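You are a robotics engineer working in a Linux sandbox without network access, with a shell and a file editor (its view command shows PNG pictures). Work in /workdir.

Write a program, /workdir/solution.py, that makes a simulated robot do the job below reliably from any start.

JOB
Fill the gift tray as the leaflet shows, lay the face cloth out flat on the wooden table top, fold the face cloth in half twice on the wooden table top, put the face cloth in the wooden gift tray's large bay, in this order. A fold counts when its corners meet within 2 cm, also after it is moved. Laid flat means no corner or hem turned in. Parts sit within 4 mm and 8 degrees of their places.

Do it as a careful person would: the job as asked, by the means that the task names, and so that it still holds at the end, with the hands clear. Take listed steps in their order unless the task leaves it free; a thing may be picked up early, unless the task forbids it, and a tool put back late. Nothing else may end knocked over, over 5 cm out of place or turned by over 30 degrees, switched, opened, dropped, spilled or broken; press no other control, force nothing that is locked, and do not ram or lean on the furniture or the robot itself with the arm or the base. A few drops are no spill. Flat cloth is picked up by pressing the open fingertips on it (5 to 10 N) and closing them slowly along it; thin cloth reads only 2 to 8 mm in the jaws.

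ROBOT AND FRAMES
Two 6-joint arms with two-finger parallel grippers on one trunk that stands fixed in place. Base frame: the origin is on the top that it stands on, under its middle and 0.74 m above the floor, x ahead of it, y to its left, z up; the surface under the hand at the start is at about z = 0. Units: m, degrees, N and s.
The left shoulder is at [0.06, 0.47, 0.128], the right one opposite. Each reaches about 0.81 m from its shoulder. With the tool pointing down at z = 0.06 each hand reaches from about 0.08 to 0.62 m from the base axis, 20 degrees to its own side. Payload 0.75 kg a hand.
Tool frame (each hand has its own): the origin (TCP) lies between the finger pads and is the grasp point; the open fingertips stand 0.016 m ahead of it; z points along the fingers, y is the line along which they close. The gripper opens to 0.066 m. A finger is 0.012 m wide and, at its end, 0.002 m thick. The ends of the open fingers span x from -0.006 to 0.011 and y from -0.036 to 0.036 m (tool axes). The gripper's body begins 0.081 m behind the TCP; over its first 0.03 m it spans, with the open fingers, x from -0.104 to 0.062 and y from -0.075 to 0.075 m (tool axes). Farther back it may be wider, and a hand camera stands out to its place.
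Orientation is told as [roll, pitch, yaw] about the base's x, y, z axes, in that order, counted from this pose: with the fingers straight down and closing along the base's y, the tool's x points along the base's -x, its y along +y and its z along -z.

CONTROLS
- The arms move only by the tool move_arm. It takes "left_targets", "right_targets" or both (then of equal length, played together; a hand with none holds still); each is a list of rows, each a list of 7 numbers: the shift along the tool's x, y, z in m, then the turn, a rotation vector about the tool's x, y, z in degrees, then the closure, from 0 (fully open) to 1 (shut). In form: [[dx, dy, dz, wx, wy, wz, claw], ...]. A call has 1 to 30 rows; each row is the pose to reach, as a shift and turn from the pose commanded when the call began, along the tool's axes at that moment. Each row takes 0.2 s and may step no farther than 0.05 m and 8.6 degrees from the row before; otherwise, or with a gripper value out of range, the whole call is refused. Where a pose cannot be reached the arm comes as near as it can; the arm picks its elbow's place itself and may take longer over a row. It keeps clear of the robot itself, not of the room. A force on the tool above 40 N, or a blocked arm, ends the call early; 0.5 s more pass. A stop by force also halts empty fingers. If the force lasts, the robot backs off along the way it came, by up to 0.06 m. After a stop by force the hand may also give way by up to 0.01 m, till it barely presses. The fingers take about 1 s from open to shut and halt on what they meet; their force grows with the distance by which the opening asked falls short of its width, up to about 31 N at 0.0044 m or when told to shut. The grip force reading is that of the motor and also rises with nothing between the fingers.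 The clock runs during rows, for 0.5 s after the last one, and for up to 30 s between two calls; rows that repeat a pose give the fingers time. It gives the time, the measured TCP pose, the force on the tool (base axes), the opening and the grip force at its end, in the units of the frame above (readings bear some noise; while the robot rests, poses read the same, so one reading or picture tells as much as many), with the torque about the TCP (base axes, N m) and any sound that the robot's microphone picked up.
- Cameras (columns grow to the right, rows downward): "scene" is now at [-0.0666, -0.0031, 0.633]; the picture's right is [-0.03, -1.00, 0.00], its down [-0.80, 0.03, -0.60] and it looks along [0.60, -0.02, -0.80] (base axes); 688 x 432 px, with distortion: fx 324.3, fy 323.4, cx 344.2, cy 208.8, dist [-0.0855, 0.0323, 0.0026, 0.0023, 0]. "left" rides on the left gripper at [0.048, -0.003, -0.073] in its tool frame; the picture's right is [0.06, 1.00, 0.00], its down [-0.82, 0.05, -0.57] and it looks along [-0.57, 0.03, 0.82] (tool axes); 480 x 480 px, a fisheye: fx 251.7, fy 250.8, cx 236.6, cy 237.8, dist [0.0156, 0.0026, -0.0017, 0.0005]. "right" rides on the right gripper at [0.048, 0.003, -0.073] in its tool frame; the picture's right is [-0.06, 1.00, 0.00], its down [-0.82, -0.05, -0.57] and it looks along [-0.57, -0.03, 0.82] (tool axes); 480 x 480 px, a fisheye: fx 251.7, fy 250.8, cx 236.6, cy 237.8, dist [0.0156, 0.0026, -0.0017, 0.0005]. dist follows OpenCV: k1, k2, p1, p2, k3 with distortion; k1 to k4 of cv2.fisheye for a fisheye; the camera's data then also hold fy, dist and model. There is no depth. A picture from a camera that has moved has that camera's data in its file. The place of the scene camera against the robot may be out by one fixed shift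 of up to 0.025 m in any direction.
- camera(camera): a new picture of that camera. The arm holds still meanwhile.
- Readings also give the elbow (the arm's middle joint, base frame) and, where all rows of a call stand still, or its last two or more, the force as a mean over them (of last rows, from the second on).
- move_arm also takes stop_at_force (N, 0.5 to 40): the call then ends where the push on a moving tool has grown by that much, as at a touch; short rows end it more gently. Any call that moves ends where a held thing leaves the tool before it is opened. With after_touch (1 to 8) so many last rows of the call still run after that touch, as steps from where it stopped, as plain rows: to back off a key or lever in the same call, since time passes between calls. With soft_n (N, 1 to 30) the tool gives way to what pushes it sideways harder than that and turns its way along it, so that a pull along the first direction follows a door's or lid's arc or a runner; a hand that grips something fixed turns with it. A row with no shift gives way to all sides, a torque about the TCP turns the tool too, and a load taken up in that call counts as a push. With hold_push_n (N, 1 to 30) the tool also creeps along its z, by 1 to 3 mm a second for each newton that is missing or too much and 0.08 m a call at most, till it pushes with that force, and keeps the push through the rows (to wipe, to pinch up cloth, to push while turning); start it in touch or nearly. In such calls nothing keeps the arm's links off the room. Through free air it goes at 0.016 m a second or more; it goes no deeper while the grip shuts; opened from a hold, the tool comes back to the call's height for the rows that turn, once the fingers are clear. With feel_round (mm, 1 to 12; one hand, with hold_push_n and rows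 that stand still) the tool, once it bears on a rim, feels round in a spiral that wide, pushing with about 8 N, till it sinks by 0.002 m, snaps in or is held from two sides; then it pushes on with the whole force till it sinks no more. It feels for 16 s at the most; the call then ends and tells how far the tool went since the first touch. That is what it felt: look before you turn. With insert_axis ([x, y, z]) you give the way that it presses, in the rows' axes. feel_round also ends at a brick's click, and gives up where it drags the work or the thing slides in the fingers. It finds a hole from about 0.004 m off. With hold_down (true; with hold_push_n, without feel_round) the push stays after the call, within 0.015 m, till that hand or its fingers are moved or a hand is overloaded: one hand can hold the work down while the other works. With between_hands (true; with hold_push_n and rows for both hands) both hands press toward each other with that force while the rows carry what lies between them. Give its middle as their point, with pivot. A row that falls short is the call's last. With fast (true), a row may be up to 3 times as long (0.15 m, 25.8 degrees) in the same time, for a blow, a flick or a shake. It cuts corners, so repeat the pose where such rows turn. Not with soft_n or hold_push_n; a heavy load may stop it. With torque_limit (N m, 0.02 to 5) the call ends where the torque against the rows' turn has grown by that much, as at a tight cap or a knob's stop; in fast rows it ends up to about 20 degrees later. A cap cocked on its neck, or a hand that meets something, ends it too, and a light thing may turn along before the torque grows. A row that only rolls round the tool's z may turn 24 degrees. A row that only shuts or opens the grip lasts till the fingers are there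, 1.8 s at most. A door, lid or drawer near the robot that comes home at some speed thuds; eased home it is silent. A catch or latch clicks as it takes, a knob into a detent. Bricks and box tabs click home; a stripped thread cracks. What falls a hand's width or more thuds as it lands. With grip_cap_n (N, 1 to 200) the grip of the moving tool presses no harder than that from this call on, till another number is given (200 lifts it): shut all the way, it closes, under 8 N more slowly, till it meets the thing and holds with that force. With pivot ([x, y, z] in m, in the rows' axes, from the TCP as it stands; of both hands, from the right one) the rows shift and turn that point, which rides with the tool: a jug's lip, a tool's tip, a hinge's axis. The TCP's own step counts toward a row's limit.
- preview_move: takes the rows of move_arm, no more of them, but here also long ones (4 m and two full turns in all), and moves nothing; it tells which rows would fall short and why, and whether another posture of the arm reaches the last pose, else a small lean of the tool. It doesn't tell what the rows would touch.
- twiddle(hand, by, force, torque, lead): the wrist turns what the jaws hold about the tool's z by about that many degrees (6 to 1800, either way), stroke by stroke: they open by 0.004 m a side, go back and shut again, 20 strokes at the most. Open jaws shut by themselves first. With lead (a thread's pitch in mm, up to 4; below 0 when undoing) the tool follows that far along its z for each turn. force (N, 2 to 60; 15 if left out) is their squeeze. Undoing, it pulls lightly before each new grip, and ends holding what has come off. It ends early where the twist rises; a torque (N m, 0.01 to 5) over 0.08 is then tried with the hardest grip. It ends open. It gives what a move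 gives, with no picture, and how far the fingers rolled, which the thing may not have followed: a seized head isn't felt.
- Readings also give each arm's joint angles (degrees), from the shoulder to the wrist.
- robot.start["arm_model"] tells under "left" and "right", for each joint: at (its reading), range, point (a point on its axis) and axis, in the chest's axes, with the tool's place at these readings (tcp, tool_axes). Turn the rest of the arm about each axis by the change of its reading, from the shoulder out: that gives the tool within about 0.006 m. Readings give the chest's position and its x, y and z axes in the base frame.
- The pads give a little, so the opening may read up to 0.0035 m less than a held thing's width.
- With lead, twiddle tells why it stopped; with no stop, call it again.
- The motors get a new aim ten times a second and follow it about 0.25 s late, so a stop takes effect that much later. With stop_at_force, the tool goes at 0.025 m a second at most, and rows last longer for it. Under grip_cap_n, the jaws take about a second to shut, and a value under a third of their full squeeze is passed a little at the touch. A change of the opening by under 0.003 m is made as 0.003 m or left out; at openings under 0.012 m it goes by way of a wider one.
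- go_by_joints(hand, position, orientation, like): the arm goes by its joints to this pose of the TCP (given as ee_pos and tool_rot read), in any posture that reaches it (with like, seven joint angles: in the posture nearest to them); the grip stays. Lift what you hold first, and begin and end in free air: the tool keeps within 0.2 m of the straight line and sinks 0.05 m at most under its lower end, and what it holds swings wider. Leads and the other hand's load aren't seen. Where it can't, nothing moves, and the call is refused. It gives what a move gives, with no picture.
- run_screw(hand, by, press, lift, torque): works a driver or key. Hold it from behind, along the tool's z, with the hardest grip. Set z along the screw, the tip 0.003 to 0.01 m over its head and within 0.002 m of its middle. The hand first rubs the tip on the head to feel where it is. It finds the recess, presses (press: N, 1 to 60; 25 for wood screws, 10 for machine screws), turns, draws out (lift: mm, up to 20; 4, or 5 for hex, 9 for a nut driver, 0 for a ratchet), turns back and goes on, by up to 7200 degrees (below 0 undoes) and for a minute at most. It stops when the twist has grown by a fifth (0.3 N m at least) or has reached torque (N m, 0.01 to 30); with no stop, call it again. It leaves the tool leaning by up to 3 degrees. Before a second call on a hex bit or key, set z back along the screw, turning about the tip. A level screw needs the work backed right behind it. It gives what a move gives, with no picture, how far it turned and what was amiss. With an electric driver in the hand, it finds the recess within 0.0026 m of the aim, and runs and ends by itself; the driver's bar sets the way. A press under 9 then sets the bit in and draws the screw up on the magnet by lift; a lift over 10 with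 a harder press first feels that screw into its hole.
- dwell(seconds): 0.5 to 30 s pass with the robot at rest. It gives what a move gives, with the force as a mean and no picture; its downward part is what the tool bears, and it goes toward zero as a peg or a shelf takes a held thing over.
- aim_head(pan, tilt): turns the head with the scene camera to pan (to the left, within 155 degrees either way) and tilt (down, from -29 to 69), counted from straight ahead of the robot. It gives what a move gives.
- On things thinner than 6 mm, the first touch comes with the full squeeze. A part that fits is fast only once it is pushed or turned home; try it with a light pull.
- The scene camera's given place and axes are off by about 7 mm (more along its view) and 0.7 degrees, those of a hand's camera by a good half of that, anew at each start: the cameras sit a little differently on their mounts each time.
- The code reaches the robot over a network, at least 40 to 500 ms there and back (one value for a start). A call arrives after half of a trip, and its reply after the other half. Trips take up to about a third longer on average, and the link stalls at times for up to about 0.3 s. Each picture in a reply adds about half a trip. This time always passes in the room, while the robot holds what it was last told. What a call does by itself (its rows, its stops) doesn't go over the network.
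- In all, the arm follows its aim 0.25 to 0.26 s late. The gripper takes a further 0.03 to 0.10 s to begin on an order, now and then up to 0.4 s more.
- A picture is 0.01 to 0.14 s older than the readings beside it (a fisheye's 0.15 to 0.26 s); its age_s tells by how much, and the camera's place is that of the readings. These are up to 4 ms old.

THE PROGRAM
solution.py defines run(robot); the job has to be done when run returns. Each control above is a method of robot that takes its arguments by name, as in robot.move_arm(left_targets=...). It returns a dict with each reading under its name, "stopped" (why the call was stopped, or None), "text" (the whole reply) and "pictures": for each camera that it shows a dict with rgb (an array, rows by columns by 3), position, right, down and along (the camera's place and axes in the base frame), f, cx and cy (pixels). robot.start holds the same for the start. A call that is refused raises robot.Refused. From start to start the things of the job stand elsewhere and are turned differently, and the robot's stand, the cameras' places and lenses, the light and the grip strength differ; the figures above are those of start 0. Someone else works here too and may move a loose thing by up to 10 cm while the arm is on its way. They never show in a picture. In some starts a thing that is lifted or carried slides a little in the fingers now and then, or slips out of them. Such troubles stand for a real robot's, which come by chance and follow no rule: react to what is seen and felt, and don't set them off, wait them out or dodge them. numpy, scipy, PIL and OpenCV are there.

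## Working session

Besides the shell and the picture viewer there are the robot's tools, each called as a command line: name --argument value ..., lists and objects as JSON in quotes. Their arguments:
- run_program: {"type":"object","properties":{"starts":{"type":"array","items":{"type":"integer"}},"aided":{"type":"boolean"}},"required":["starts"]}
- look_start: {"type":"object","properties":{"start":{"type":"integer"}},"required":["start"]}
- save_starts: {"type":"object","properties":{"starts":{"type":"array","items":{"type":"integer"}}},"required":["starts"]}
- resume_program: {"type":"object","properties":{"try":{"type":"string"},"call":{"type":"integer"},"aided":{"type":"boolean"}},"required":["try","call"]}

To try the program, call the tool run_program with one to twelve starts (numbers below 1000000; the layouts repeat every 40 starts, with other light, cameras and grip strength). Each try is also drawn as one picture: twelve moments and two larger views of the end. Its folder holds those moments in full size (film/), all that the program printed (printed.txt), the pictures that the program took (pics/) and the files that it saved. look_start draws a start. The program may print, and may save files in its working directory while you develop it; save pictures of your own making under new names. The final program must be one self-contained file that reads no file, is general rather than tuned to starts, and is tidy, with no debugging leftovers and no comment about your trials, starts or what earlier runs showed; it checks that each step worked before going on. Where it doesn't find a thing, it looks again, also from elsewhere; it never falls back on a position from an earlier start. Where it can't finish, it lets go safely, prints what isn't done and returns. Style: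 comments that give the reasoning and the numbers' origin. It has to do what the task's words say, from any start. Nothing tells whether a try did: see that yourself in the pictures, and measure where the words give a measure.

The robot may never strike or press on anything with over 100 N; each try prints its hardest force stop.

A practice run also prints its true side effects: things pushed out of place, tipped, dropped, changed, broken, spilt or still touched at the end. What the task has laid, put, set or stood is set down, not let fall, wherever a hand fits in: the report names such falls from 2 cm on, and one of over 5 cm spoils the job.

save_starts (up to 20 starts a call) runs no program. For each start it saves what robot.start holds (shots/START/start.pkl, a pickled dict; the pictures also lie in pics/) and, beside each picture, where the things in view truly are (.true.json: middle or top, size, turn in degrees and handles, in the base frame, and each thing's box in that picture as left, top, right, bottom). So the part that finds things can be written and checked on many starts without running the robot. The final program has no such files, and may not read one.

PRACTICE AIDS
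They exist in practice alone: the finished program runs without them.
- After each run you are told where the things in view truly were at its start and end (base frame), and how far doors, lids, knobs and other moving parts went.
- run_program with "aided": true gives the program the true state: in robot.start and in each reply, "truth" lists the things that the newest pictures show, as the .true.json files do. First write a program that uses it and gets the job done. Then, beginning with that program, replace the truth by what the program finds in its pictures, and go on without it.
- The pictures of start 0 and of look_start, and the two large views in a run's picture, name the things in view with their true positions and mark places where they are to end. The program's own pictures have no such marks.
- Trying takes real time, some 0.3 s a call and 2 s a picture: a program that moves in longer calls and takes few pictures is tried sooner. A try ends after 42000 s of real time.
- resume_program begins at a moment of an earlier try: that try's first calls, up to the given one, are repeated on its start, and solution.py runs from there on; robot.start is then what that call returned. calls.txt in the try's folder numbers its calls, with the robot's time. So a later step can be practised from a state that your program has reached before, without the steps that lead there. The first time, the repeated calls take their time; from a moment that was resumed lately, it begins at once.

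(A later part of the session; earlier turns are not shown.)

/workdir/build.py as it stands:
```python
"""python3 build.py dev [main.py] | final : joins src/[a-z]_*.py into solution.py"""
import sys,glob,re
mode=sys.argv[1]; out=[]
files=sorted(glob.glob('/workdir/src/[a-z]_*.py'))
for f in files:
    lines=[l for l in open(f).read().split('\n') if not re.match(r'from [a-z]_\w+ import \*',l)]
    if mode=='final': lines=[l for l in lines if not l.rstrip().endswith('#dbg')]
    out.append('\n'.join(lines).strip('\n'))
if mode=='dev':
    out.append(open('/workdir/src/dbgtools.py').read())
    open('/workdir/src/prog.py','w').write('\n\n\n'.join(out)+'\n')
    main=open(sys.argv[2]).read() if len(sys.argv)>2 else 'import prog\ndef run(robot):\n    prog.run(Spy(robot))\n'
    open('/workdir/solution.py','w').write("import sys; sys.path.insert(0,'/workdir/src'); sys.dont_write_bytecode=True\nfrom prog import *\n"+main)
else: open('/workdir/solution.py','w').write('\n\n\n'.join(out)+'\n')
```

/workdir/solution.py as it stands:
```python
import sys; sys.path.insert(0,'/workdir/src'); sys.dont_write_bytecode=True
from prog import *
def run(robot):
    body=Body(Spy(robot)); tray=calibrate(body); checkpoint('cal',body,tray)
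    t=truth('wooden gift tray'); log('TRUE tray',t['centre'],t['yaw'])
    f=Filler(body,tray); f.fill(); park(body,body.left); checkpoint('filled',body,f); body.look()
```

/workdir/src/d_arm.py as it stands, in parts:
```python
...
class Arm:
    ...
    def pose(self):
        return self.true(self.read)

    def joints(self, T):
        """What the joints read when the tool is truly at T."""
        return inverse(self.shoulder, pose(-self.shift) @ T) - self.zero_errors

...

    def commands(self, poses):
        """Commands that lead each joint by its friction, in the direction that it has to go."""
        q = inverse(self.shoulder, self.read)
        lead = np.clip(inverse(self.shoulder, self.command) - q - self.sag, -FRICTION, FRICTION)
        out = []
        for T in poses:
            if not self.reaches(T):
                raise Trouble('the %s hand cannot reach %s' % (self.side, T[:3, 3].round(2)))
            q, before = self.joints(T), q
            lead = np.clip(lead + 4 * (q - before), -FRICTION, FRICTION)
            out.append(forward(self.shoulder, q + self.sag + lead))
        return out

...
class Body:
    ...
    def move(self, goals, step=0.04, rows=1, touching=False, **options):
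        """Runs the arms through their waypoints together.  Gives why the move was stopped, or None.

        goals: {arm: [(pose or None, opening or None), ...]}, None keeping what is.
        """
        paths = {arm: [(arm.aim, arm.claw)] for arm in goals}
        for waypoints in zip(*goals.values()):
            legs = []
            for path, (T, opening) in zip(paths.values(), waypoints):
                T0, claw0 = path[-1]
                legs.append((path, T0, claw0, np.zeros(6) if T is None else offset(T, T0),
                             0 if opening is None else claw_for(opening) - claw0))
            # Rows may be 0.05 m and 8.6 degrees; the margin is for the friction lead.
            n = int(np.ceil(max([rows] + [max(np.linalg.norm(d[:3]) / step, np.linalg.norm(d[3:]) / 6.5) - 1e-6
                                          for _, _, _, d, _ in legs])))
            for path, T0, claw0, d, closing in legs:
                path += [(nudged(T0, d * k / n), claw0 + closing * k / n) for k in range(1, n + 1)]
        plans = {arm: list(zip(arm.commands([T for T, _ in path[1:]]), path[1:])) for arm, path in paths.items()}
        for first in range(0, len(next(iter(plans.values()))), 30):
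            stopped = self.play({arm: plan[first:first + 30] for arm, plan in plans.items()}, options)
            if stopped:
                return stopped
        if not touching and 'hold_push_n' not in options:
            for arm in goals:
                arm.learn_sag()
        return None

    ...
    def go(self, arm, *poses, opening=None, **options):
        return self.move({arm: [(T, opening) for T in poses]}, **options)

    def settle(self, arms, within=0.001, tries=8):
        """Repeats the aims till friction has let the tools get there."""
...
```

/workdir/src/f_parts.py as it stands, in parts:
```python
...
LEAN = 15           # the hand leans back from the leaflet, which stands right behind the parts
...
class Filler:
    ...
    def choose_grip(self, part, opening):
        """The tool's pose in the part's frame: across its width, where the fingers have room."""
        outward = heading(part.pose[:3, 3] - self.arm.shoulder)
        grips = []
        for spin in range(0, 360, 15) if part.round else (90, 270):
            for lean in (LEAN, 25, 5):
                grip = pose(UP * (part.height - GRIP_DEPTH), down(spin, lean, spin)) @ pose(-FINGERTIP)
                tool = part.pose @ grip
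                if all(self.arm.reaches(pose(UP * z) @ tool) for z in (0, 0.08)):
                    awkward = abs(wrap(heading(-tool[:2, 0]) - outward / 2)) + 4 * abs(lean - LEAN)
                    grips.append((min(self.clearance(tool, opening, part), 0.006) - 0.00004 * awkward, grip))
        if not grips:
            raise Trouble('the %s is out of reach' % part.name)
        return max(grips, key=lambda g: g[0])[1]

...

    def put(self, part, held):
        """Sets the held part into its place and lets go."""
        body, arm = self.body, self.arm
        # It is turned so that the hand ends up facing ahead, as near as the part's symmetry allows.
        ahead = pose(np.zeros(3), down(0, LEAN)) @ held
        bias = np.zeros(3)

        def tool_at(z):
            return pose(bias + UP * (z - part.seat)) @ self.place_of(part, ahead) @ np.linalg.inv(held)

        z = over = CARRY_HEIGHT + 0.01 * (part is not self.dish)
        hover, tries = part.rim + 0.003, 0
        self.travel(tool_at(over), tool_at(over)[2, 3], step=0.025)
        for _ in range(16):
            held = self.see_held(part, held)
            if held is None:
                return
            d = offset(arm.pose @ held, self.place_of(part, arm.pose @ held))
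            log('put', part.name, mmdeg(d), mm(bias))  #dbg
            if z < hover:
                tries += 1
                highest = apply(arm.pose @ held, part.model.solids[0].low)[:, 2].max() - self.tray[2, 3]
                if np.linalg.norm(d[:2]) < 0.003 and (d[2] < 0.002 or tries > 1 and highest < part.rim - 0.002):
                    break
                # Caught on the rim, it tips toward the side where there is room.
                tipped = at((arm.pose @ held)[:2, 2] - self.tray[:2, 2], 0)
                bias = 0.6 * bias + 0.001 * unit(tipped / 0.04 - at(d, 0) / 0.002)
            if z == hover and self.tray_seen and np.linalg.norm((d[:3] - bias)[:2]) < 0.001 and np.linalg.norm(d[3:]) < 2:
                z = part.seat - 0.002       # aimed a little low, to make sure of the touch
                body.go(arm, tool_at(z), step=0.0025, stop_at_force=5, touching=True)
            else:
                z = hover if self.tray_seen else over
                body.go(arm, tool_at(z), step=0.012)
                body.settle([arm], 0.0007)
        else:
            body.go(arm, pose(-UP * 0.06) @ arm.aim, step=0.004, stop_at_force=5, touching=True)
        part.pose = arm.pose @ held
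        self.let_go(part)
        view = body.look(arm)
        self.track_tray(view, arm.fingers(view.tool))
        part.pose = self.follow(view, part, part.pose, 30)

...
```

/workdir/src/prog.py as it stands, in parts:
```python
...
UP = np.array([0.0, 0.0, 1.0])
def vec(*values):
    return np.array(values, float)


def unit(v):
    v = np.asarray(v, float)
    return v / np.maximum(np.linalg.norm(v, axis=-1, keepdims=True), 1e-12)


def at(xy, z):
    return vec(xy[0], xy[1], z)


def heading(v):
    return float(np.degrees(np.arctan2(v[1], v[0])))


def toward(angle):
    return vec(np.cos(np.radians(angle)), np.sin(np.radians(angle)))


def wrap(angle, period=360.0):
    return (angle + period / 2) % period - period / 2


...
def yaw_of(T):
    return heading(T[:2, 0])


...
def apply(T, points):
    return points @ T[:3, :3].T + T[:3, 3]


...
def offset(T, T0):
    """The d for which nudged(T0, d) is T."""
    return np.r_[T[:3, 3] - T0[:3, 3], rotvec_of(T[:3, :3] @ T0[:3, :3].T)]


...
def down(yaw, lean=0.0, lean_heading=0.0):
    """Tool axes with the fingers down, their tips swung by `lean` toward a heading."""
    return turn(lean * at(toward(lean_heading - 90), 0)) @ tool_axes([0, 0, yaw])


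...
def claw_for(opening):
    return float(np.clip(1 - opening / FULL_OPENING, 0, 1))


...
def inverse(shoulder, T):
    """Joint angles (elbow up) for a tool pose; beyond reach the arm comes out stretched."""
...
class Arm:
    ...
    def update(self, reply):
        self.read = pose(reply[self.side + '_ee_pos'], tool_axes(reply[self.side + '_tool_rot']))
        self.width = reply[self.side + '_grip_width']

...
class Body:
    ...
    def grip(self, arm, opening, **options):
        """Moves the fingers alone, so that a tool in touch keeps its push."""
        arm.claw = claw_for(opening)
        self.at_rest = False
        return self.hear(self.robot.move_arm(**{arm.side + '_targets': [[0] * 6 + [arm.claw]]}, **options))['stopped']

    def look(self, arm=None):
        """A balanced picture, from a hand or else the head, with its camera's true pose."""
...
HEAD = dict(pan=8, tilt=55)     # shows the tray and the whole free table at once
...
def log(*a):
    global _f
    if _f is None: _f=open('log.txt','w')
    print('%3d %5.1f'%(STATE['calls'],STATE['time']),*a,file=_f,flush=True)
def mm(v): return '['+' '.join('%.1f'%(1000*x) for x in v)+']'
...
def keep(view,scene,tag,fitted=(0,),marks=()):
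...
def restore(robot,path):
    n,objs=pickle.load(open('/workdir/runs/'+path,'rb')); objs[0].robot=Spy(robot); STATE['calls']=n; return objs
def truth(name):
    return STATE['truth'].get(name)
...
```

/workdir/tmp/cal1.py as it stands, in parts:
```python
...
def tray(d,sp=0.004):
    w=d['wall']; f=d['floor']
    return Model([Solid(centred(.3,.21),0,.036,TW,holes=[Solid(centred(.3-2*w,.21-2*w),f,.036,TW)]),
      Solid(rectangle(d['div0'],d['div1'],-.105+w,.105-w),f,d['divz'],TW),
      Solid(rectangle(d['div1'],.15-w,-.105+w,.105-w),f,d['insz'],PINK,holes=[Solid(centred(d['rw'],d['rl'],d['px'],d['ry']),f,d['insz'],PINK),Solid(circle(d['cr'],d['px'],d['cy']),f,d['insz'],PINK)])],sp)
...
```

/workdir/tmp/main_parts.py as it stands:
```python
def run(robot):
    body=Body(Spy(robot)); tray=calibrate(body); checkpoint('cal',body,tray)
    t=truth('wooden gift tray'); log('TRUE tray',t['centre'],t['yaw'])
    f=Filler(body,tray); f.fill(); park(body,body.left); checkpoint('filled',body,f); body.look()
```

View /workdir/tmp/m.png

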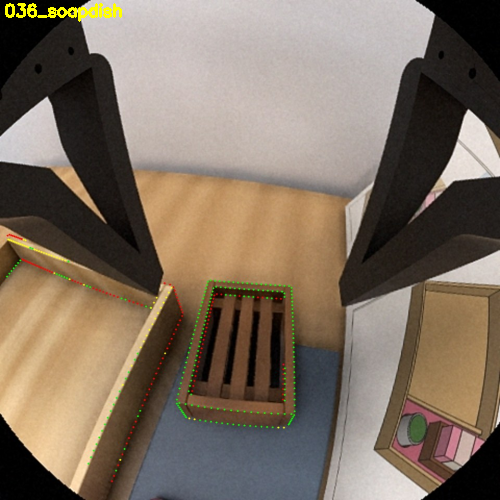

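```bash
cd /workdir && python3 - <<'EOF'
p='src/d_arm.py'; s=open(p).read()
s=s.replace('''            for path, (T, opening) in zip(paths.values(), waypoints):
                T0, claw0 = path[-1]
                legs.append((path, T0, claw0, np.zeros(6) if T is None else offset(T, T0),
''','''            for (arm, path), (T, opening) in zip(paths.items(), waypoints):
                T0, claw0 = path[-1]
                legs.append((path, T0, claw0, np.zeros(6) if T is None else arm.way(T0, T),
''')
s=s.replace('''    def commands(self, poses):''','''    def way(self, T0, T):
        """The shift and turn from T0 to T; the long way round if the wrist's stop bars the short one."""
        d = offset(T, T0)
        if abs((self.joints(T) - self.joints(T0))[5] - d[3:] @ T0[:3, 2]) > 180:
            d[3:] -= 360 * unit(d[3:])
        return d

    def commands(self, poses):''')
open(p,'w').write(s)

p='src/f_parts.py'; s=open(p).read()
s=s.replace('''                    awkward = abs(wrap(heading(-tool[:2, 0]) - outward / 2)) + 4 * abs(lean - LEAN)
''','''                    awkward = (abs(wrap(heading(-tool[:2, 0]) - outward / 2)) + 4 * abs(lean - LEAN)
                               + 0.2 * np.linalg.norm(offset(tool, self.arm.aim)[3:]))
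''')
a=s.index('            if z < hover:\n'); b=s.index('        else:\n            body.go(arm, pose(-UP * 0.06)')
s=s[:a]+'''            if z < hover:
                highest = apply(arm.pose @ held, part.model.solids[0].low)[:, 2].max() - self.tray[2, 3]
                if np.linalg.norm(d[:2]) < 0.005 and highest < part.rim - 0.002:
                    break
                # Caught on the rim, it tips toward the side where there is room.
                tipped = at((arm.pose @ held)[:2, 2] - self.tray[:2, 2], 0)
                bias = np.clip(bias + np.clip(tipped / 0.04, -1, 1) * 0.001, -0.003, 0.003)
            if z == hover and self.tray_seen and np.linalg.norm((d[:3] - bias)[:2]) < 0.0015 and np.linalg.norm(d[3:]) < 2:
                z = part.seat - 0.002       # aimed a little low, to make sure of the touch
                self.lower(tool_at(z))
            else:
                z = hover if self.tray_seen else over
                body.go(arm, tool_at(z), step=0.012)
                body.settle([arm], 0.001, 5)
'''+s[b:]
s=s.replace("hover, tries = part.rim + 0.003, 0","hover = part.rim + 0.003")
s=s.replace('''    def put(self, part, held):''','''    def lower(self, seat):
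        """Down to the touch.  The joints' friction scatters the hand by more than the clearance,
        so a part that the rim holds up is stirred about under a light push till it slips in."""
        body, arm = self.body, self.arm
        body.go(arm, seat, step=0.0025, stop_at_force=5, touching=True)
        for angle in (0, 90):
            if arm.pose[2, 3] > seat[2, 3] + 0.0045:
                aside = 0.0035 * at(toward(yaw_of(self.tray) + 90 + angle), 0)
                body.go(arm, *[pose(k * aside + 0.001 * UP) @ seat for k in (1, -1, 0)], step=0.002, touching=True)

    def put(self, part, held):''')
open(p,'w').write(s)
EOF
python3 build.py dev tmp/main_parts.py; cat > tmp/ps.sh <<'EOF'
# ps.sh run : summary of the puts
for d in /workdir/runs/$1_start*; do echo == $d $(tail -1 $d/log.txt | cut -c1-10); grep -E "put|RESULT|left the" $d/log.txt | cut -c11-90 | awk '{printf "%s | ", $0} /RESULT/{print ""}' | sed 's/put //g; s/\[0.0 0.0 0.0\]//g; s/([^)]*)//g; s/soap dish//g; s/soap//g; s/tin//g; s/  */ /g'; done
EOF
```

```text
(no output)
```

run_program --starts '[1,6,9,10,11,12]' --aided true

```text
start 1: the program ran to its end; ended at 203 s after 175 calls; force stops 0; side effects: none; picture: runs/026_start1/film.png
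truly, at the start (base frame, m): wooden gift tray middle [0.316, 0.44, 0.018], turned -90.0 degrees; slatted soap dish middle [0.486, 0.535, 0.024], turned -90.0 degrees; blossom bath soap middle [0.5, 0.456, 0.021], turned 0.0 degrees; hand balm tin middle [0.52, 0.246, 0.017], turned -67.0 degrees; face cloth middle [0.419, -0.371, 0.007], its own corners [[0.399, -0.419, 0.008], [0.55, -0.534, 0.024], [0.338, -0.333, 0.008], [0.325, -0.194, 0.003]], 62% lying open; wooden table top top [0.346, 0.12, 0.0], turned -90.0 degrees; wooden gift tray's large bay top [0.316, 0.487, 0.006], turned -90.0 degrees; gift board middle [0.486, 0.45, 0.004], turned -90.0 degrees; bath gift leaflet middle [0.636, 0.55, 0.133], turned -90.0 degrees
truly, at the end (base frame, m): wooden gift tray middle [0.32, 0.442, 0.018], turned -90.0 degrees; slatted soap dish middle [0.356, 0.342, 0.022], turned -91.0 degrees; blossom bath soap middle [0.354, 0.342, 0.045], turned 90.0 degrees; hand balm tin middle [0.264, 0.342, 0.023], turned -33.0 degrees; face cloth middle [0.419, -0.371, 0.007], its own corners [[0.399, -0.419, 0.008], [0.55, -0.534, 0.024], [0.338, -0.333, 0.008], [0.325, -0.194, 0.003]], 62% lying open; wooden table top top [0.346, 0.12, 0.0], turned -90.0 degrees; wooden gift tray's large bay top [0.32, 0.489, 0.006], turned -90.0 degrees; microwave door middle [0.346, -0.804, 0.311], turned to 0.0 degrees (shut 0.0, open 100.0); gift board middle [0.486, 0.45, 0.004], turned -90.0 degrees; microwave turntable middle [0.512, -0.812, 0.219], turned to 0.0 degrees (shut 0.0, open 90.0)
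truly, parts that move: microwave door turns from 0 (shut) to 100 (open) degrees: 0 at the start, 0 to 0 on the way, 0 at the end; microwave turntable turns from 0 (shut) to 90 (open) degrees: 0 at the start, 0 to 0 on the way, 0 at the end

start 6: the program ran to its end; ended at 178 s after 143 calls; force stops 0; side effects: none; picture: runs/026_start6/film.png
truly, at the start (base frame, m): wooden gift tray middle [0.316, 0.44, 0.018], turned -90.0 degrees; slatted soap dish middle [0.474, 0.566, 0.02], turned -170.0 degrees; blossom bath soap middle [0.486, 0.445, 0.021], turned -90.0 degrees; hand balm tin middle [0.499, 0.38, 0.025], turned 95.0 degrees; face cloth middle [0.404, -0.35, 0.007], its own corners [[0.391, -0.401, 0.008], [0.554, -0.497, 0.024], [0.32, -0.323, 0.008], [0.289, -0.185, 0.003]], 61% lying open; wooden table top top [0.346, 0.12, 0.0], turned -90.0 degrees; wooden gift tray's large bay top [0.316, 0.487, 0.006], turned -90.0 degrees; gift board middle [0.486, 0.45, 0.004], turned -90.0 degrees; bath gift leaflet middle [0.636, 0.55, 0.133], turned -90.0 degrees
truly, at the end (base frame, m): wooden gift tray middle [0.316, 0.441, 0.018], turned -90.0 degrees; slatted soap dish middle [0.351, 0.34, 0.022], turned -90.0 degrees; blossom bath soap middle [0.351, 0.34, 0.045], turned -90.0 degrees; hand balm tin middle [0.26, 0.341, 0.023], turned 99.0 degrees; face cloth middle [0.404, -0.35, 0.007], its own corners [[0.391, -0.401, 0.008], [0.554, -0.497, 0.024], [0.32, -0.323, 0.008], [0.289, -0.185, 0.003]], 61% lying open; wooden table top top [0.346, 0.12, 0.0], turned -90.0 degrees; wooden gift tray's large bay top [0.316, 0.488, 0.006], turned -90.0 degrees; microwave door middle [0.346, -0.804, 0.311], turned to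 0.0 degrees (shut 0.0, open 100.0); gift board middle [0.486, 0.45, 0.004], turned -90.0 degrees
truly, parts that move: microwave door turns from 0 (shut) to 100 (open) degrees: 0 at the start, 0 to 0 on the way, 0 at the end

start 9: the program ran to its end; ended at 167 s after 136 calls; force stops 0; side effects: none; picture: runs/026_start9/film.png
truly, at the start (base frame, m): wooden gift tray middle [0.316, 0.44, 0.018], turned -90.0 degrees; slatted soap dish middle [0.486, 0.535, 0.024], turned -90.0 degrees; blossom bath soap middle [0.486, 0.445, 0.021], turned -90.0 degrees; hand balm tin middle [0.465, 0.379, 0.025], turned 169.0 degrees; face cloth middle [0.375, -0.344, 0.007], its own corners [[0.348, -0.389, 0.008], [0.478, -0.527, 0.024], [0.301, -0.294, 0.008], [0.31, -0.154, 0.003]], 62% lying open; wooden table top top [0.346, 0.12, 0.0], turned -90.0 degrees; wooden gift tray's large bay top [0.316, 0.487, 0.006], turned -90.0 degrees; gift board middle [0.486, 0.45, 0.004], turned -90.0 degrees; bath gift leaflet middle [0.636, 0.55, 0.133], turned -90.0 degrees
truly, at the end (base frame, m): wooden gift tray middle [0.316, 0.44, 0.018], turned -90.0 degrees; slatted soap dish middle [0.352, 0.34, 0.022], turned -90.0 degrees; blossom bath soap middle [0.351, 0.34, 0.045], turned -91.0 degrees; hand balm tin middle [0.26, 0.341, 0.023], turned 178.0 degrees; face cloth middle [0.375, -0.344, 0.007], its own corners [[0.348, -0.389, 0.008], [0.478, -0.527, 0.024], [0.301, -0.294, 0.008], [0.31, -0.154, 0.003]], 62% lying open; wooden table top top [0.346, 0.12, 0.0], turned -90.0 degrees; wooden gift tray's large bay top [0.316, 0.487, 0.006], turned -90.0 degrees; microwave door middle [0.346, -0.804, 0.311], turned to 0.0 degrees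 (shut 0.0, open 100.0); gift board middle [0.486, 0.45, 0.004], turned -90.0 degrees
truly, parts that move: microwave door turns from 0 (shut) to 100 (open) degrees: 0 at the start, 0 to 0 on the way, 0 at the end

start 10: the program ran to its end; ended at 162 s after 139 calls; force stops 0; side effects: none; picture: runs/026_start10/film.png
truly, at the start (base frame, m): wooden gift tray middle [0.316, 0.44, 0.018], turned -90.0 degrees; slatted soap dish middle [0.486, 0.535, 0.024], turned -90.0 degrees; blossom bath soap middle [0.486, 0.445, 0.021], turned -90.0 degrees; hand balm tin middle [0.461, 0.324, 0.025], turned 180.0 degrees; face cloth middle [0.413, -0.368, 0.007], its own corners [[0.394, -0.416, 0.008], [0.544, -0.531, 0.024], [0.332, -0.331, 0.008], [0.318, -0.191, 0.003]], 62% lying open; wooden table top top [0.346, 0.12, 0.0], turned -90.0 degrees; wooden gift tray's large bay top [0.316, 0.487, 0.006], turned -90.0 degrees; gift board middle [0.486, 0.45, 0.004], turned -90.0 degrees; bath gift leaflet middle [0.636, 0.55, 0.133], turned -90.0 degrees
truly, at the end (base frame, m): wooden gift tray middle [0.318, 0.441, 0.018], turned -90.0 degrees; slatted soap dish middle [0.355, 0.341, 0.022], turned -90.0 degrees; blossom bath soap middle [0.353, 0.342, 0.045], turned -90.0 degrees; hand balm tin middle [0.263, 0.341, 0.023], turned -177.0 degrees; face cloth middle [0.413, -0.368, 0.007], its own corners [[0.394, -0.416, 0.008], [0.544, -0.531, 0.024], [0.332, -0.331, 0.008], [0.318, -0.191, 0.003]], 62% lying open; wooden table top top [0.346, 0.12, 0.0], turned -90.0 degrees; wooden gift tray's large bay top [0.318, 0.488, 0.006], turned -90.0 degrees; microwave door middle [0.346, -0.804, 0.311], turned to 0.0 degrees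 (shut 0.0, open 100.0); gift board middle [0.486, 0.45, 0.004], turned -90.0 degrees; microwave turntable middle [0.511, -0.812, 0.219], turned to 0.0 degrees (shut 0.0, open 90.0)
truly, parts that move: microwave door turns from 0 (shut) to 100 (open) degrees: 0 at the start, 0 to 0 on the way, 0 at the end; microwave turntable turns from 0 (shut) to 90 (open) degrees: 0 at the start, 0 to 0 on the way, 0 at the end

start 11: the program ran to its end; ended at 205 s after 172 calls; force stops 0; side effects: none; picture: runs/026_start11/film.png
truly, at the start (base frame, m): wooden gift tray middle [0.309, 0.423, 0.018], turned -88.0 degrees; slatted soap dish middle [0.486, 0.535, 0.024], turned -90.0 degrees; blossom bath soap middle [0.486, 0.445, 0.021], turned -90.0 degrees; hand balm tin middle [0.432, 0.208, 0.017], turned -79.0 degrees; face cloth middle [0.463, -0.336, 0.007], its own corners [[0.469, -0.388, 0.008], [0.656, -0.419, 0.024], [0.374, -0.341, 0.008], [0.297, -0.224, 0.003]], 62% lying open; wooden table top top [0.346, 0.12, 0.0], turned -90.0 degrees; wooden gift tray's large bay top [0.307, 0.47, 0.006], turned -88.0 degrees; gift board middle [0.486, 0.45, 0.004], turned -90.0 degrees
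truly, at the end (base frame, m): wooden gift tray middle [0.308, 0.423, 0.018], turned -88.0 degrees; slatted soap dish middle [0.345, 0.325, 0.022], turned -88.0 degrees; blossom bath soap middle [0.344, 0.325, 0.045], turned -88.0 degrees; hand balm tin middle [0.254, 0.322, 0.023], turned -64.0 degrees; face cloth middle [0.463, -0.336, 0.007], its own corners [[0.469, -0.388, 0.008], [0.656, -0.419, 0.024], [0.374, -0.341, 0.008], [0.297, -0.224, 0.003]], 62% lying open; wooden table top top [0.346, 0.12, 0.0], turned -90.0 degrees; wooden gift tray's large bay top [0.306, 0.47, 0.006], turned -88.0 degrees; microwave door middle [0.346, -0.804, 0.311], turned to 0.0 degrees (shut 0.0, open 100.0); gift board middle [0.486, 0.45, 0.004], turned -90.0 degrees; microwave turntable middle [0.511, -0.812, 0.219], turned to 0.0 degrees (shut 0.0, open 90.0)
truly, parts that move: microwave door turns from 0 (shut) to 100 (open) degrees: 0 at the start, 0 to 0 on the way, 0 at the end; microwave turntable turns from 0 (shut) to 90 (open) degrees: 0 at the start, 0 to 0 on the way, 0 at the end

start 12: the program ran to its end; ended at 189 s after 137 calls; force stops 0; side effects: none; picture: runs/026_start12/film.png
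truly, at the start (base frame, m): wooden gift tray middle [0.316, 0.44, 0.018], turned -90.0 degrees; slatted soap dish middle [0.486, 0.535, 0.024], turned -90.0 degrees; blossom bath soap middle [0.487, 0.47, 0.021], turned 89.0 degrees; hand balm tin middle [0.466, 0.306, 0.023], turned -118.0 degrees; face cloth middle [0.471, -0.358, 0.007], its own corners [[0.455, -0.408, 0.008], [0.614, -0.511, 0.024], [0.387, -0.327, 0.008], [0.363, -0.189, 0.003]], 62% lying open; wooden table top top [0.346, 0.12, 0.0], turned -90.0 degrees; wooden gift tray's large bay top [0.316, 0.487, 0.006], turned -90.0 degrees; gift board middle [0.486, 0.45, 0.004], turned -90.0 degrees; bath gift leaflet middle [0.647, 0.534, 0.133], turned -89.0 degrees
truly, at the end (base frame, m): wooden gift tray middle [0.316, 0.44, 0.018], turned -90.0 degrees; slatted soap dish middle [0.351, 0.341, 0.022], turned -90.0 degrees; blossom bath soap middle [0.35, 0.342, 0.045], turned 90.0 degrees; hand balm tin middle [0.259, 0.341, 0.023], turned -112.0 degrees; face cloth middle [0.471, -0.358, 0.007], its own corners [[0.455, -0.408, 0.008], [0.614, -0.511, 0.024], [0.387, -0.327, 0.008], [0.363, -0.189, 0.003]], 62% lying open; wooden table top top [0.346, 0.12, 0.0], turned -90.0 degrees; wooden gift tray's large bay top [0.316, 0.487, 0.006], turned -90.0 degrees; microwave door middle [0.346, -0.804, 0.311], turned to 0.0 degrees (shut 0.0, open 100.0); gift board middle [0.486, 0.45, 0.004], turned -90.0 degrees
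truly, parts that move: microwave door turns from 0 (shut) to 100 (open) degrees: 0 at the start, 0 to 0 on the way, 0 at the end
```

```bash
cd /workdir; bash tmp/ps.sh 026
```

```text
== /workdir/runs/026_start1 174 202.5
 [0.6 2.5 48.8] | [0.8 0.7 13.6] | [0.1 -0.3 -0.0] | RESULT [0.1 -0.1 0.5] | 
 [1.1 3.4 31.8] | [2.4 0.1 10.8] | [0.4 0.2 10.1] | [1.1 -0.4 0.3] | RESULT [-1.0 -0.4 0.8] | 
 [0.3 1.7 56.7] | [-1.0 0.4 12.9] | [4.4 -0.8 3.5] | RESULT [3.8 0.2 -0.5] | 
 [-5.1 -0.4 57.8] | [-0.6 -0.9 13.0] | [-1.4 -0.3 2.2] | RESULT [0.0 0.1 -0.3] | 
== /workdir/runs/026_start10 138 161.8
 [1.7 0.3 49.7] | [0.6 0.1 13.8] | [-0.3 -0.6 0.4] | RESULT [-0.9 0.1 0.9] | 
 [0.5 2.8 32.6] | [1.7 -1.1 11.0] | [0.6 -1.2 10.6] | [0.6 1.0 0.4] | RESULT [0.5 0.5 0.3] | 
 [-0.0 0.5 61.8] | [0.1 -0.1 12.5] | [2.2 -0.6 0.7] | RESULT [1.4 0.2 -0.8] | 
== /workdir/runs/026_start11 171 205.2
 l 14 aim [433.9 457.6 90.6] err [89.4 135.8 -0.7] w 0.0137 sto | RESULT None | 
 [-1.2 3.9 45.4] | [0.9 0.3 13.6] | [3.9 -1.0 3.1] | [-0.6 -0.4 13.1] [-1.0 -0.0 0.0] | [2.8 -0.9 4.5] [-1.0 -0.0 0.0] | [-0.7 0.6 12.9] [-2.0 0.2 0.0] | [-1.2 0.5 1.2] [-2.0 0.2 0.0] | RESULT [-1.1 0.5 0.8] | 
 [-1.4 2.1 33.1] | [1.7 0.7 11.4] | [-0.2 0.7 9.8] | [0.8 0.9 0.2] | RESULT [-1.1 0.3 0.7] | 
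 [-1.7 1.2 57.4] | [-1.6 0.5 13.4] | [0.0 0.3 13.4] | [1.0 0.8 -0.2] | RESULT [0.9 0.6 -0.7] | 
== /workdir/runs/026_start12 136 188.9
 [-0.1 2.6 47.8] | [0.8 0.0 14.3] | [3.7 -0.7 3.2] | [-0.4 -0.7 13.3] [-1.0 -0.0 0.0] | [-1.4 1.2 0.3] [-1.0 -0.0 0.0] | RESULT [-1.6 1.1 0.6] | 
 [1.2 2.3 31.9] | [-0.9 0.8 10.1] | [1.4 0.7 0.5] | RESULT [0.8 0.5 0.4] | 
 [-2.3 1.2 61.8] | [4.2 -0.3 10.9] | [-0.9 -0.7 13.5] | [1.0 0.5 -0.0] | RESULT [0.6 0.5 -0.9] | 
== /workdir/runs/026_start6 142 177.7
 [0.8 -0.9 47.9] | [1.1 -0.3 15.4] | [3.7 -0.0 3.0] | [-0.5 0.7 13.2] [-1.0 -0.0 0.0] | [-0.7 -0.2 0.0] [-1.0 -0.0 0.0] | RESULT [-1.4 0.1 0.6] | 
 [-0.6 -0.4 30.0] | [1.2 -0.1 9.8] | [3.2 -0.0 0.3] | RESULT [1.3 -0.4 0.4] | 
 [-1.0 1.1 59.9] | [-0.2 0.1 13.2] | [-1.3 0.4 1.0] | RESULT [0.8 0.6 -1.0] | 
== /workdir/runs/026_start9 135 167.0
 [-1.2 1.6 44.2] | [0.6 -0.3 11.7] | [-0.5 -0.2 13.7] | [3.6 -0.6 3.5] | [-0.3 -1.1 13.1] [-1.0 -0.1 0.0] | [0.6 0.5 0.8] [-1.0 -0.1 0.0] | RESULT [-0.4 0.3 1.5] | 
 [-0.4 4.7 27.5] | [-0.5 0.1 10.7] | [1.0 0.6 0.3] | RESULT [-0.0 -0.2 0.7] | 
 [1.7 2.0 63.1] | [-0.1 -0.8 12.3] | [-0.6 0.8 1.1] | RESULT [0.7 0.9 -0.8] | 
```

```bash
cd /workdir; cat src/dev0.py; cat tmp/mont.py; ls runs | tr '\n' ' '; cat runs/020_start0/solution.py
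```

```text
"""Exploration helpers (not part of the final program)."""
import numpy as np, time, pickle, cv2
from scipy.spatial.transform import Rotation as Ro
R0=np.diag([-1.,1,-1])
def rot(rpy): return Ro.from_euler('xyz',rpy,degrees=True).as_matrix()@R0
def rpy(R): return Ro.from_matrix(R@R0).as_euler('xyz',degrees=True)
def A(*a): return np.array(a,float)
np.set_printoptions(precision=4,suppress=True,linewidth=200)
class Bot:
    def __init__(s,robot):
        s.r=robot; s.last=robot.start; st=robot.start
        s.cmd={h:(np.array(st[h+'_ee_pos']),rot(st[h+'_tool_rot'])) for h in('left','right')}
        s.claw={h:(0. if st[h+'_grip_width']>0.06 else 1. if st[h+'_grip_width']<0.012 else 1-st[h+'_grip_width']/.066) for h in('left','right')}
        s.f=open('log.txt','w'); s.t0=time.time(); s.n=0; s.shots=[]
    def log(s,*a): print(*a,file=s.f,flush=True)
    def pos(s,h): return np.array(s.last[h+'_ee_pos'])
    def R(s,h): return rot(s.last[h+'_tool_rot'])
    def sync(s,h): s.cmd[h]=(s.pos(h),s.R(h))
    def show(s,h,tag=''):
        r=s.last
        s.log(f"{tag:10s} t={r['time']:.1f} w={time.time()-s.t0:.0f} {h[0]} cmd",s.cmd[h][0],'p',s.pos(h),r[h+'_tool_rot'],'F',r[h+'_force'],'w',r[h+'_grip_width'],r[h+'_finger_force'],(r['stopped'] or '')[:200])
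    def rows(s,path,tag='',**kw):
        n=len(next(iter(path.values())))
        for h,PP in path.items():
            for p,R,c in PP:
                q,d=ik(h,p,R)
                if q is None or d>0.602 or q[4]>124 or abs(q[5])>172: s.log('!!! reach',h,p,rpy(R),q,d); raise RuntimeError('reach')
        for i in range(0,n,30):
            args={}
            for h,P in path.items():
                p0,Ra=s.cmd[h]
                args[h+'_targets']=[[*map(float,Ra.T@(p-p0)),*map(float,Ro.from_matrix(Ra.T@R).as_rotvec(degrees=True)),float(c)] for p,R,c in P[i:i+30]]
            s.last=s.r.move_arm(**args,**kw); s.n+=1
            for h,P in path.items():
                p,R,c=P[i:i+30][-1]; s.cmd[h]=(p,R); s.claw[h]=c
            if s.last['stopped']: break
        for h in path: s.show(h,tag)
        extra=[l for l in s.last['text'].split('\n') if not l.startswith(('time','left_','right_','chest','head','left joints','right joints'))]
        if extra and not s.last['stopped']: s.log('    ',extra)
        if s.last['stopped'] or 'hold_push_n' in kw:
            for h in path:
                p,R=s.cmd[h]; ax=R[:,2] if 'hold_push_n' in kw else A(0,0,-1)
                s.cmd[h]=(p+ax*(ax@(s.pos(h)-p)+(0.008 if 'hold_push_n' in kw else 0)),R)
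        return s.last
    def go(s,tag='',step=0.03,turn=7,n=1,kw={},**T):
        """T: hand=[(p,R,claw),...] waypoints"""
        T={h:(v if isinstance(v,list) else [v]) for h,v in T.items()}
        cur={h:(*s.cmd[h],s.claw[h]) for h in T}; path={h:[] for h in T}
        for k in range(len(next(iter(T.values())))):
            tg={}
            for h in T:
                w=tuple(T[h][k])+(None,)*(3-len(T[h][k]))
                tg[h]=tuple(cur[h][i] if w[i] is None else (np.array(w[i],float) if i<2 else w[i]) for i in range(3))
            m=n
            for h in T:
                m=max(m,int(np.ceil(np.linalg.norm(tg[h][0]-cur[h][0])/step)),int(np.ceil(np.degrees(Ro.from_matrix(cur[h][1].T@tg[h][1]).magnitude())/turn)))
            for h in T:
                w=Ro.from_matrix(cur[h][1].T@tg[h][1]).as_rotvec()
                for j in range(1,m+1):
                    u=j/m; path[h].append((cur[h][0]+(tg[h][0]-cur[h][0])*u,cur[h][1]@Ro.from_rotvec(w*u).as_matrix(),cur[h][2]+(tg[h][2]-cur[h][2])*u))
            cur=tg
        return s.rows(path,tag,**kw)
    def cam(s,c,tag=''):
        r=s.r.camera(camera=c); p=r['pictures'][c]; s.n+=1
        s.shots.append(dict(cam=c,tag=tag,pic=p,truth=r.get('truth'),read={k:v for k,v in s.last.items() if k not in('pictures','truth','text')}))
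        pickle.dump(s.shots,open('shots.pkl','wb'))
        if r.get('truth'): s.truth={t['name']:t for t in r['truth']}
        return p
    def cloth(s,tag=''):
        s.cam('scene',tag); t=s.truth.get('face cloth')
        if t is None: s.log('cloth unseen'); return None
        s.log('  CLOTH',tag,t['own_corners'],t['top_z'],t['lies_open']); return np.array(t['own_corners'])

    def reach(s,it=1,**T):
        """closed loop on the readings"""
        for k in range(it):
            s.go('fix',**{h:(s.cmd[h][0]+(np.array(p)-s.pos(h)),) for h,p in T.items()})
def unit(v): v=np.array(v,float); return v/np.linalg.norm(v)
def P(xy,z): return A(xy[0],xy[1],z)
def ang(v): return np.degrees(np.arctan2(v[1],v[0]))
def down(yaw,lean=0,toward=0):
    """fingers lean by `lean` degrees toward the heading `toward`"""
    t=np.radians(toward); return Ro.from_rotvec(np.radians(lean)*A(np.sin(t),-np.cos(t),0)).as_matrix()@rot([0,0,yaw])
SH={'left':A(.06,.47,.128),'right':A(.06,-.47,.128)}
L1,L2,L3,BEND=np.hypot(.06,.3),.3,.2,np.arctan2(.06,.3)
def Ry(a): return Ro.from_rotvec([0,a,0]).as_matrix()
def Rz(a): return Ro.from_rotvec([0,0,a]).as_matrix()
def Rx(a): return Ro.from_rotvec([a,0,0]).as_matrix()
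TOOL=np.array([[0,0,1.],[0,1,0],[-1,0,0]])
def fk(h,q):
    q=np.radians(q); R=Rz(q[0])@Ry(q[1]); p=SH[h]+R@A(.06,0,.3)
    R=R@Ry(q[2]-np.pi/2); p=p+R@A(L2,0,0); R=R@Rx(q[3])@Ry(q[4])@Rx(q[5])
    return p+R@A(L3,0,0),R@TOOL
def ik(h,p,R):
    w=p-L3*R[:,2]-SH[h]; r=np.hypot(w[0],w[1]); d=np.linalg.norm(w)
    if d>L1+L2-1e-4: return None,d
    q0=np.arctan2(w[1],w[0]); el=np.arctan2(w[2],r)
    a=np.arccos((L1**2+d*d-L2**2)/(2*L1*d)); bb=np.arccos((L2**2+d*d-L1**2)/(2*L2*d))
    q1=np.pi/2-(el+a)-BEND; q2=np.pi/2-q1+(bb-el)
    M=(Rz(q0)@Ry(q1+q2-np.pi/2)).T@R@TOOL.T
    q4=np.arccos(np.clip(M[0,0],-1,1)); q3=np.arctan2(M[1,0],-M[2,0]); q5=np.arctan2(M[0,1],M[0,2])
    return np.degrees([q0,q1,q2,q3,q4,q5]),d
def readq(h,r):
    j=r[h+'_joint angles']; s=-1 if h=='left' else 1
    return A(s*j[0],j[1],j[3],s*j[4],j[5],s*j[6])

def pinch(b,T,op=0.3,f=7,hi=0.1,pic=False,n=5,gap=0.004):
    b.go('over',**{h:[(P(g,hi),R,op),(P(g,0.04),R,op)] for h,(g,R) in T.items()})
    b.reach(**{h:P(g,0.038) for h,(g,R) in T.items()})
    for h in T:
        b.go('touch',step=0.004,**{h:(b.cmd[h][0]-A(0,0,0.045),)},kw=dict(stop_at_force=5))
        if pic: b.cam(h,'touch')
    b.go('pinch',n=n,**{h:(None,None,1-gap/0.066) for h in T},kw=dict(hold_push_n=f))
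    if pic:
        for h in T: b.cam(h,'pinched')
def park(b):
    b.go('park',step=0.045,left=(A(0.25,0.38,0.2),down(0),0),right=(A(0.25,-0.42,0.2),down(0),0))
def resync(b):
    for h,p in(('left',A(0.25,0.38,0.2)),('right',A(0.25,-0.42,0.2))):
        b.last=b.r.go_by_joints(hand=h,position=list(p),orientation=[0,0,0]); b.cmd[h]=(p,down(0)); b.show(h,'joints')

def pinch(b,T,op=0.4,f=7,hi=0.08,pic=False,n=4,gap=0.004,cap=12):
    b.go('over',**{h:[(P(g,hi),R,op),(P(g,0.04),R,op)] for h,(g,R) in T.items()})
    b.reach(**{h:P(g,0.038) for h,(g,R) in T.items()})
    for h in T:
        b.go('touch',step=0.004,**{h:(b.cmd[h][0]-A(0,0,0.045),)},kw=dict(stop_at_force=5))
        if pic: b.cam(h,'touch')
    b.go('pinch',n=n,**{h:(None,None,1-gap/0.066) for h in T},kw=dict(hold_push_n=f,grip_cap_n=cap))
    if pic:
        for h in T: b.cam(h,'pinched')
def parked(robot):
    b=Bot(robot); b.cmd['left']=(A(0.25,0.38,0.2),down(0)); b.cmd['right']=(A(0.25,-0.42,0.2),down(0)); return b
def rel(b,C): b.log('   REL',((C-C[3])*1000).round().astype(int).tolist(),C[3]); return C
def outline(b,z=0.005):
    """cloth outline points in the table plane from the last scene shot, shifted so that truth c3 fits"""
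    p=b.shots[-1]['pic']; im=p['rgb'].astype(int); m=((im[...,2]-im[...,1]>12)&(im[...,2]>im[...,0])).astype(np.uint8)
    cs=max(cv2.findContours(m,cv2.RETR_EXTERNAL,cv2.CHAIN_APPROX_NONE)[0],key=cv2.contourArea)[:,0].astype(float)
    K=np.array([[p['f'],0,p['cx']],[0,p['fy'],p['cy']],[0,0,1]]); u=cv2.undistortPoints(cs[:,None],K,np.array(p['dist']))[:,0]
    d=u[:,:1]*p['right']+u[:,1:]*p['down']+p['along']; return (p['position']+d*((z-p['position'][2])/d[:,2:]))[:,:2]
def carry(robot,g,o,yaw,L=0.13,op=0.0,f=7,cap=14,zend=0.035,opn=0.15,ctr=A(.243,-.004),lean=0,over=0.0):
    b=parked(robot); h='left'; g=A(*g); o=unit(o)
    C=rel(b,b.cloth('fold2'))
    bay=A(0.31,0.502); R=down(yaw)
    pinch(b,{h:(g,R)},op=op,pic=True,gap=0.0,f=f,n=5,cap=cap); rel(b,b.cloth('pinched'))
    top=L+0.075
    b.go('lift',step=0.02,left=[(P(g-o*0.03,0.1),),(P(g-o*0.07+A(0,.03),top),)]); rel(b,b.cloth('lifted'))
    robot.aim_head(pan=30,tilt=55)
    e=bay+(g-ctr)
    b.go('carry',step=0.03,left=(P(e-o*(0.85*L+over),top),))
    b.go('lay',step=0.015,left=[(P(e-o*(0.85*L+over),L+0.035),),(P(e-o*0.22*L,0.08),),(P(e,zend),)]); rel(b,b.cloth('laid')); b.cam(h,'laid')
    b.go('open',left=(None,None,opn)); b.cam(h,'open')
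    b.go('up',step=.005,left=(P(e,0.08),)); b.cam(h,'up'); b.go('away',left=(A(.25,.62,.2),)); rel(b,b.cloth('end'))
import pickle,sys,cv2,numpy as np,glob
# usage: mont.py run [idx,idx..] [cols] [height]
run=sorted(glob.glob(f'/workdir/runs/{sys.argv[1]}*'))[-1]
S=pickle.load(open(run+'/shots.pkl','rb'))
idx=range(len(S)) if len(sys.argv)<3 or sys.argv[2]=='all' else eval(sys.argv[2])
cols=int(sys.argv[3]) if len(sys.argv)>3 else 4
H=int(sys.argv[4]) if len(sys.argv)>4 else 400
ims=[]
for i in idx:
    s=S[i]; im=s['pic']['rgb'][:,:,::-1].copy()
    if s['cam']=='scene': im=im[20:400,170:620] if 'full' not in sys.argv else im
    else: im=cv2.rotate(im,cv2.ROTATE_180)
    W=int(H*1.1); k=min(H/im.shape[0],W/im.shape[1]); im=cv2.resize(im,None,fx=k,fy=k,interpolation=cv2.INTER_CUBIC if k>1 else cv2.INTER_AREA)
    o=np.zeros((H,W,3),np.uint8); o[:im.shape[0],:im.shape[1]]=im[:H,:W]
    cv2.putText(o,f"{i} {s['tag']}",(4,18),0,.6,(0,255,255),2); ims.append(o)
while len(ims)%cols: ims.append(np.zeros_like(ims[0]))
cv2.imwrite('/workdir/tmp/m.png',np.vstack([np.hstack(ims[i:i+cols]) for i in range(0,len(ims),cols)]))
002_start1 004_start0 005_start0 006_start0 007_start0 008_start0 009_start0 010_start0 011_start0 012_start0 013_start0 014_start0 015_start0 016_start0 017_start0 018_start0 019_start0 020_start0 021_start0 021_start17 021_start3 022_start0 022_start3 023_start0 023_start3 024_start0 024_start3 025_start1 025_start2 025_start35 025_start4 025_start5 025_start6 025_start7 025_start8 026_start1 026_start10 026_start11 026_start12 026_start6 026_start9 import sys; sys.path.insert(0,'/workdir/src')
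from dev0 import *
def run(robot):
    carry(robot,(0.185,0.0),(-1,0),-90)
```

```bash
cd /workdir && cat > src/exp.py <<'EOF'
"""experiment helpers on top of prog"""
from prog import *
def resume0(robot):
    body,tray=restore(robot,'024_start0/cp_cal.pkl'); STATE['calls']=0
    for arm,p in ((body.left,(0.25,0.38,0.2)),(body.right,(0.25,-0.42,0.2))):
        arm.update(robot.start); arm.command=pose(p,down(0)); arm.aim=arm.pose; arm.claw=claw_for(arm.width)
    body.robot.aim_head(**HEAD); return body,tray
def cloth(body,tag,arm=None):
    v=body.look(arm); t=truth('face cloth'); C=np.array(t['own_corners']); keep(v,[],tag,marks=[c for c in C] if arm is None else [])
    D=max(np.linalg.norm(a[:2]-b[:2]) for a in C for b in C)
    log('CLOTH',tag,((C-C[3])*1000).round().astype(int)[:3].tolist(),C[3],'max %.0f'%(D*1000),'top',t['top_z'],t.get('lies_open')); return C
def F(arm): return np.round(STATE['reply'].get(arm.side+'_force',[0,0,0]),1)
EOF
cat > tmp/e1.py <<'EOF'
from exp import *
def run(robot):
    body,tray=resume0(robot); L,Rr=body.arms
    C=cloth(body,'start'); c=C[3,:2]; h=-45; p=35; u=toward(h); op=0.066
    R=down(h-90,90-p,h)
    def T(xy,z,op=op): return pose(at(xy,z),R)@pose(-vec(0.003,-op/2-0.0017,0.016))
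    log('q',L.joints(T(c,0)).round(), L.joints(T(vec(.23,.58),0)).round())
    body.go(L,T(c-0.03*u,0.12),T(c-0.025*u,0.015),opening=op); body.settle([L],0.002)
    body.go(L,T(c-0.025*u,-0.015),step=0.004,stop_at_force=5,touching=True)
    z=apply(L.pose,vec(0.003,-op/2-0.0017,0.016)); log('tip',mm(z),F(L)); cloth(body,'touch',L)
    for s in (0.005,0.02,0.04):
        body.go(L,T(c+s*u,z[2]-0.003),step=0.004,touching=True); log(F(L)); cloth(body,'s%d'%(s*1000),L); cloth(body,'s%d'%(s*1000))
    body.grip(L,0,grip_cap_n=14); log('w',L.width); cloth(body,'grip',L)
    body.go(L,pose(UP*0.08+at(u*0.02,0))@L.pose,step=0.015); cloth(body,'up',L); cloth(body,'up')
EOF
python3 build.py dev tmp/e1.py; python3 - <<'EOF'
import sys; sys.path.insert(0,'/workdir/src')
from prog import *
sh=vec(.06,.47,.128)
for h in (-45,0,45,-90):
  for sgn in (-90,90):
    for xy in ((.166,.064),(.25,.1),(.23,.58),(.23,.42)):
        print(h,sgn,xy,inverse(sh,pose(at(xy,.03),down(h+sgn,55,h))).round())
EOF
```

```text
-45 -90 (0.166, 0.064) [-92.  15. 134. 107.  39. -53.]
-45 -90 (0.25, 0.1) [-74.  12. 139. 132.  32. -65.]
-45 -90 (0.23, 0.58) [  77.    9.  146.  -48.   70. -113.]
-45 -90 (0.23, 0.42) [  51.  -10.  175.  -74.   58. -108.]
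-45 90 (0.166, 0.064) [-92.  15. 134. 107.  39. 127.]
-45 90 (0.25, 0.1) [-74.  12. 139. 132.  32. 115.]
-45 90 (0.23, 0.58) [ 77.   9. 146. -48.  70.  67.]
-45 90 (0.23, 0.42) [ 51. -10. 175. -74.  58.  72.]
0 -90 (0.166, 0.064) [-98.  30. 106.  59.  71. -43.]
0 -90 (0.25, 0.1) [-86.  25. 116.  69.  61. -44.]
0 -90 (0.23, 0.58) [  87.   -6.  170.  -82.   56. -110.]
0 -90 (0.23, 0.42) [-83. -18. 181.  85.  55. -69.]
0 90 (0.166, 0.064) [-98.  30. 106.  59.  71. 137.]
0 90 (0.25, 0.1) [-86.  25. 116.  69.  61. 136.]
0 90 (0.23, 0.58) [ 87.  -6. 170. -82.  56.  70.]
0 90 (0.23, 0.42) [-83. -18. 181.  85.  55. 111.]
45 -90 (0.166, 0.064) [-91.  47.  72.  36. 104. -51.]
45 -90 (0.25, 0.1) [-81.  41.  83.  41.  95. -48.]
45 -90 (0.23, 0.58) [ -6. -17. 181. 117.  46. -72.]
45 -90 (0.23, 0.42) [-72.   2. 158.  53.  66. -70.]
45 90 (0.166, 0.064) [-91.  47.  72.  36. 104. 129.]
45 90 (0.25, 0.1) [-81.  41.  83.  41.  95. 132.]
45 90 (0.23, 0.58) [ -6. -17. 181. 117.  46. 108.]
45 90 (0.23, 0.42) [-72.   2. 158.  53.  66. 110.]
-90 -90 (0.166, 0.064) [ -66.   12.  139. -140.   31. -112.]
-90 -90 (0.25, 0.1) [ -47.   14.  136. -113.   37. -124.]
-90 -90 (0.23, 0.58) [  58.   19.  127.  -26.   85. -107.]
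-90 -90 (0.23, 0.42) [  34.    5.  152.  -47.   69. -110.]
-90 90 (0.166, 0.064) [ -66.   12.  139. -140.   31.   68.]
-90 90 (0.25, 0.1) [ -47.   14.  136. -113.   37.   56.]
-90 90 (0.23, 0.58) [ 58.  19. 127. -26.  85.  73.]
-90 90 (0.23, 0.42) [ 34.   5. 152. -47.  69.  70.]
```

resume_program --try "017_start0" --call 69 --aided true

```text
start 0: the program ran to its end; ended at 148 s after 28 calls; force stops 0; side effects: face cloth is still touched; picture: runs/027_start0/film.png
truly, at the start (base frame, m): wooden gift tray middle [0.31, 0.455, 0.018], turned -90.0 degrees; slatted soap dish middle [0.486, 0.535, 0.024], turned -90.0 degrees; blossom bath soap middle [0.486, 0.445, 0.021], turned -90.0 degrees; hand balm tin middle [0.479, 0.377, 0.025], turned -112.0 degrees; face cloth middle [0.468, -0.38, 0.007], its own corners [[0.454, -0.43, 0.008], [0.617, -0.527, 0.024], [0.384, -0.352, 0.008], [0.354, -0.215, 0.003]], 63% lying open; wooden table top top [0.346, 0.12, 0.0], turned -90.0 degrees; wooden gift tray's large bay top [0.31, 0.502, 0.006], turned -90.0 degrees; gift board middle [0.486, 0.45, 0.004], turned -90.0 degrees; bath gift leaflet middle [0.636, 0.55, 0.133], turned -90.0 degrees; microwave door middle [0.346, -0.804, 0.311], turned to 0.0 degrees (shut 0.0, open 100.0)
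truly, at the end (base frame, m): wooden gift tray middle [0.31, 0.455, 0.018], turned -90.0 degrees; slatted soap dish middle [0.486, 0.535, 0.024], turned -90.0 degrees; blossom bath soap middle [0.486, 0.445, 0.021], turned -90.0 degrees; hand balm tin middle [0.479, 0.377, 0.025], turned -112.0 degrees; face cloth middle [0.237, -0.003, 0.062], its own corners [[0.198, 0.037, 0.147], [0.22, 0.023, 0.12], [0.223, 0.017, 0.116], [0.222, 0.009, 0.111]], 17% lying open; wooden table top top [0.346, 0.12, 0.0], turned -90.0 degrees
truly, parts that move: microwave door turns from 0 (shut) to 100 (open) degrees: 0 at the start, 0 to 0 on the way, 0 at the end
```

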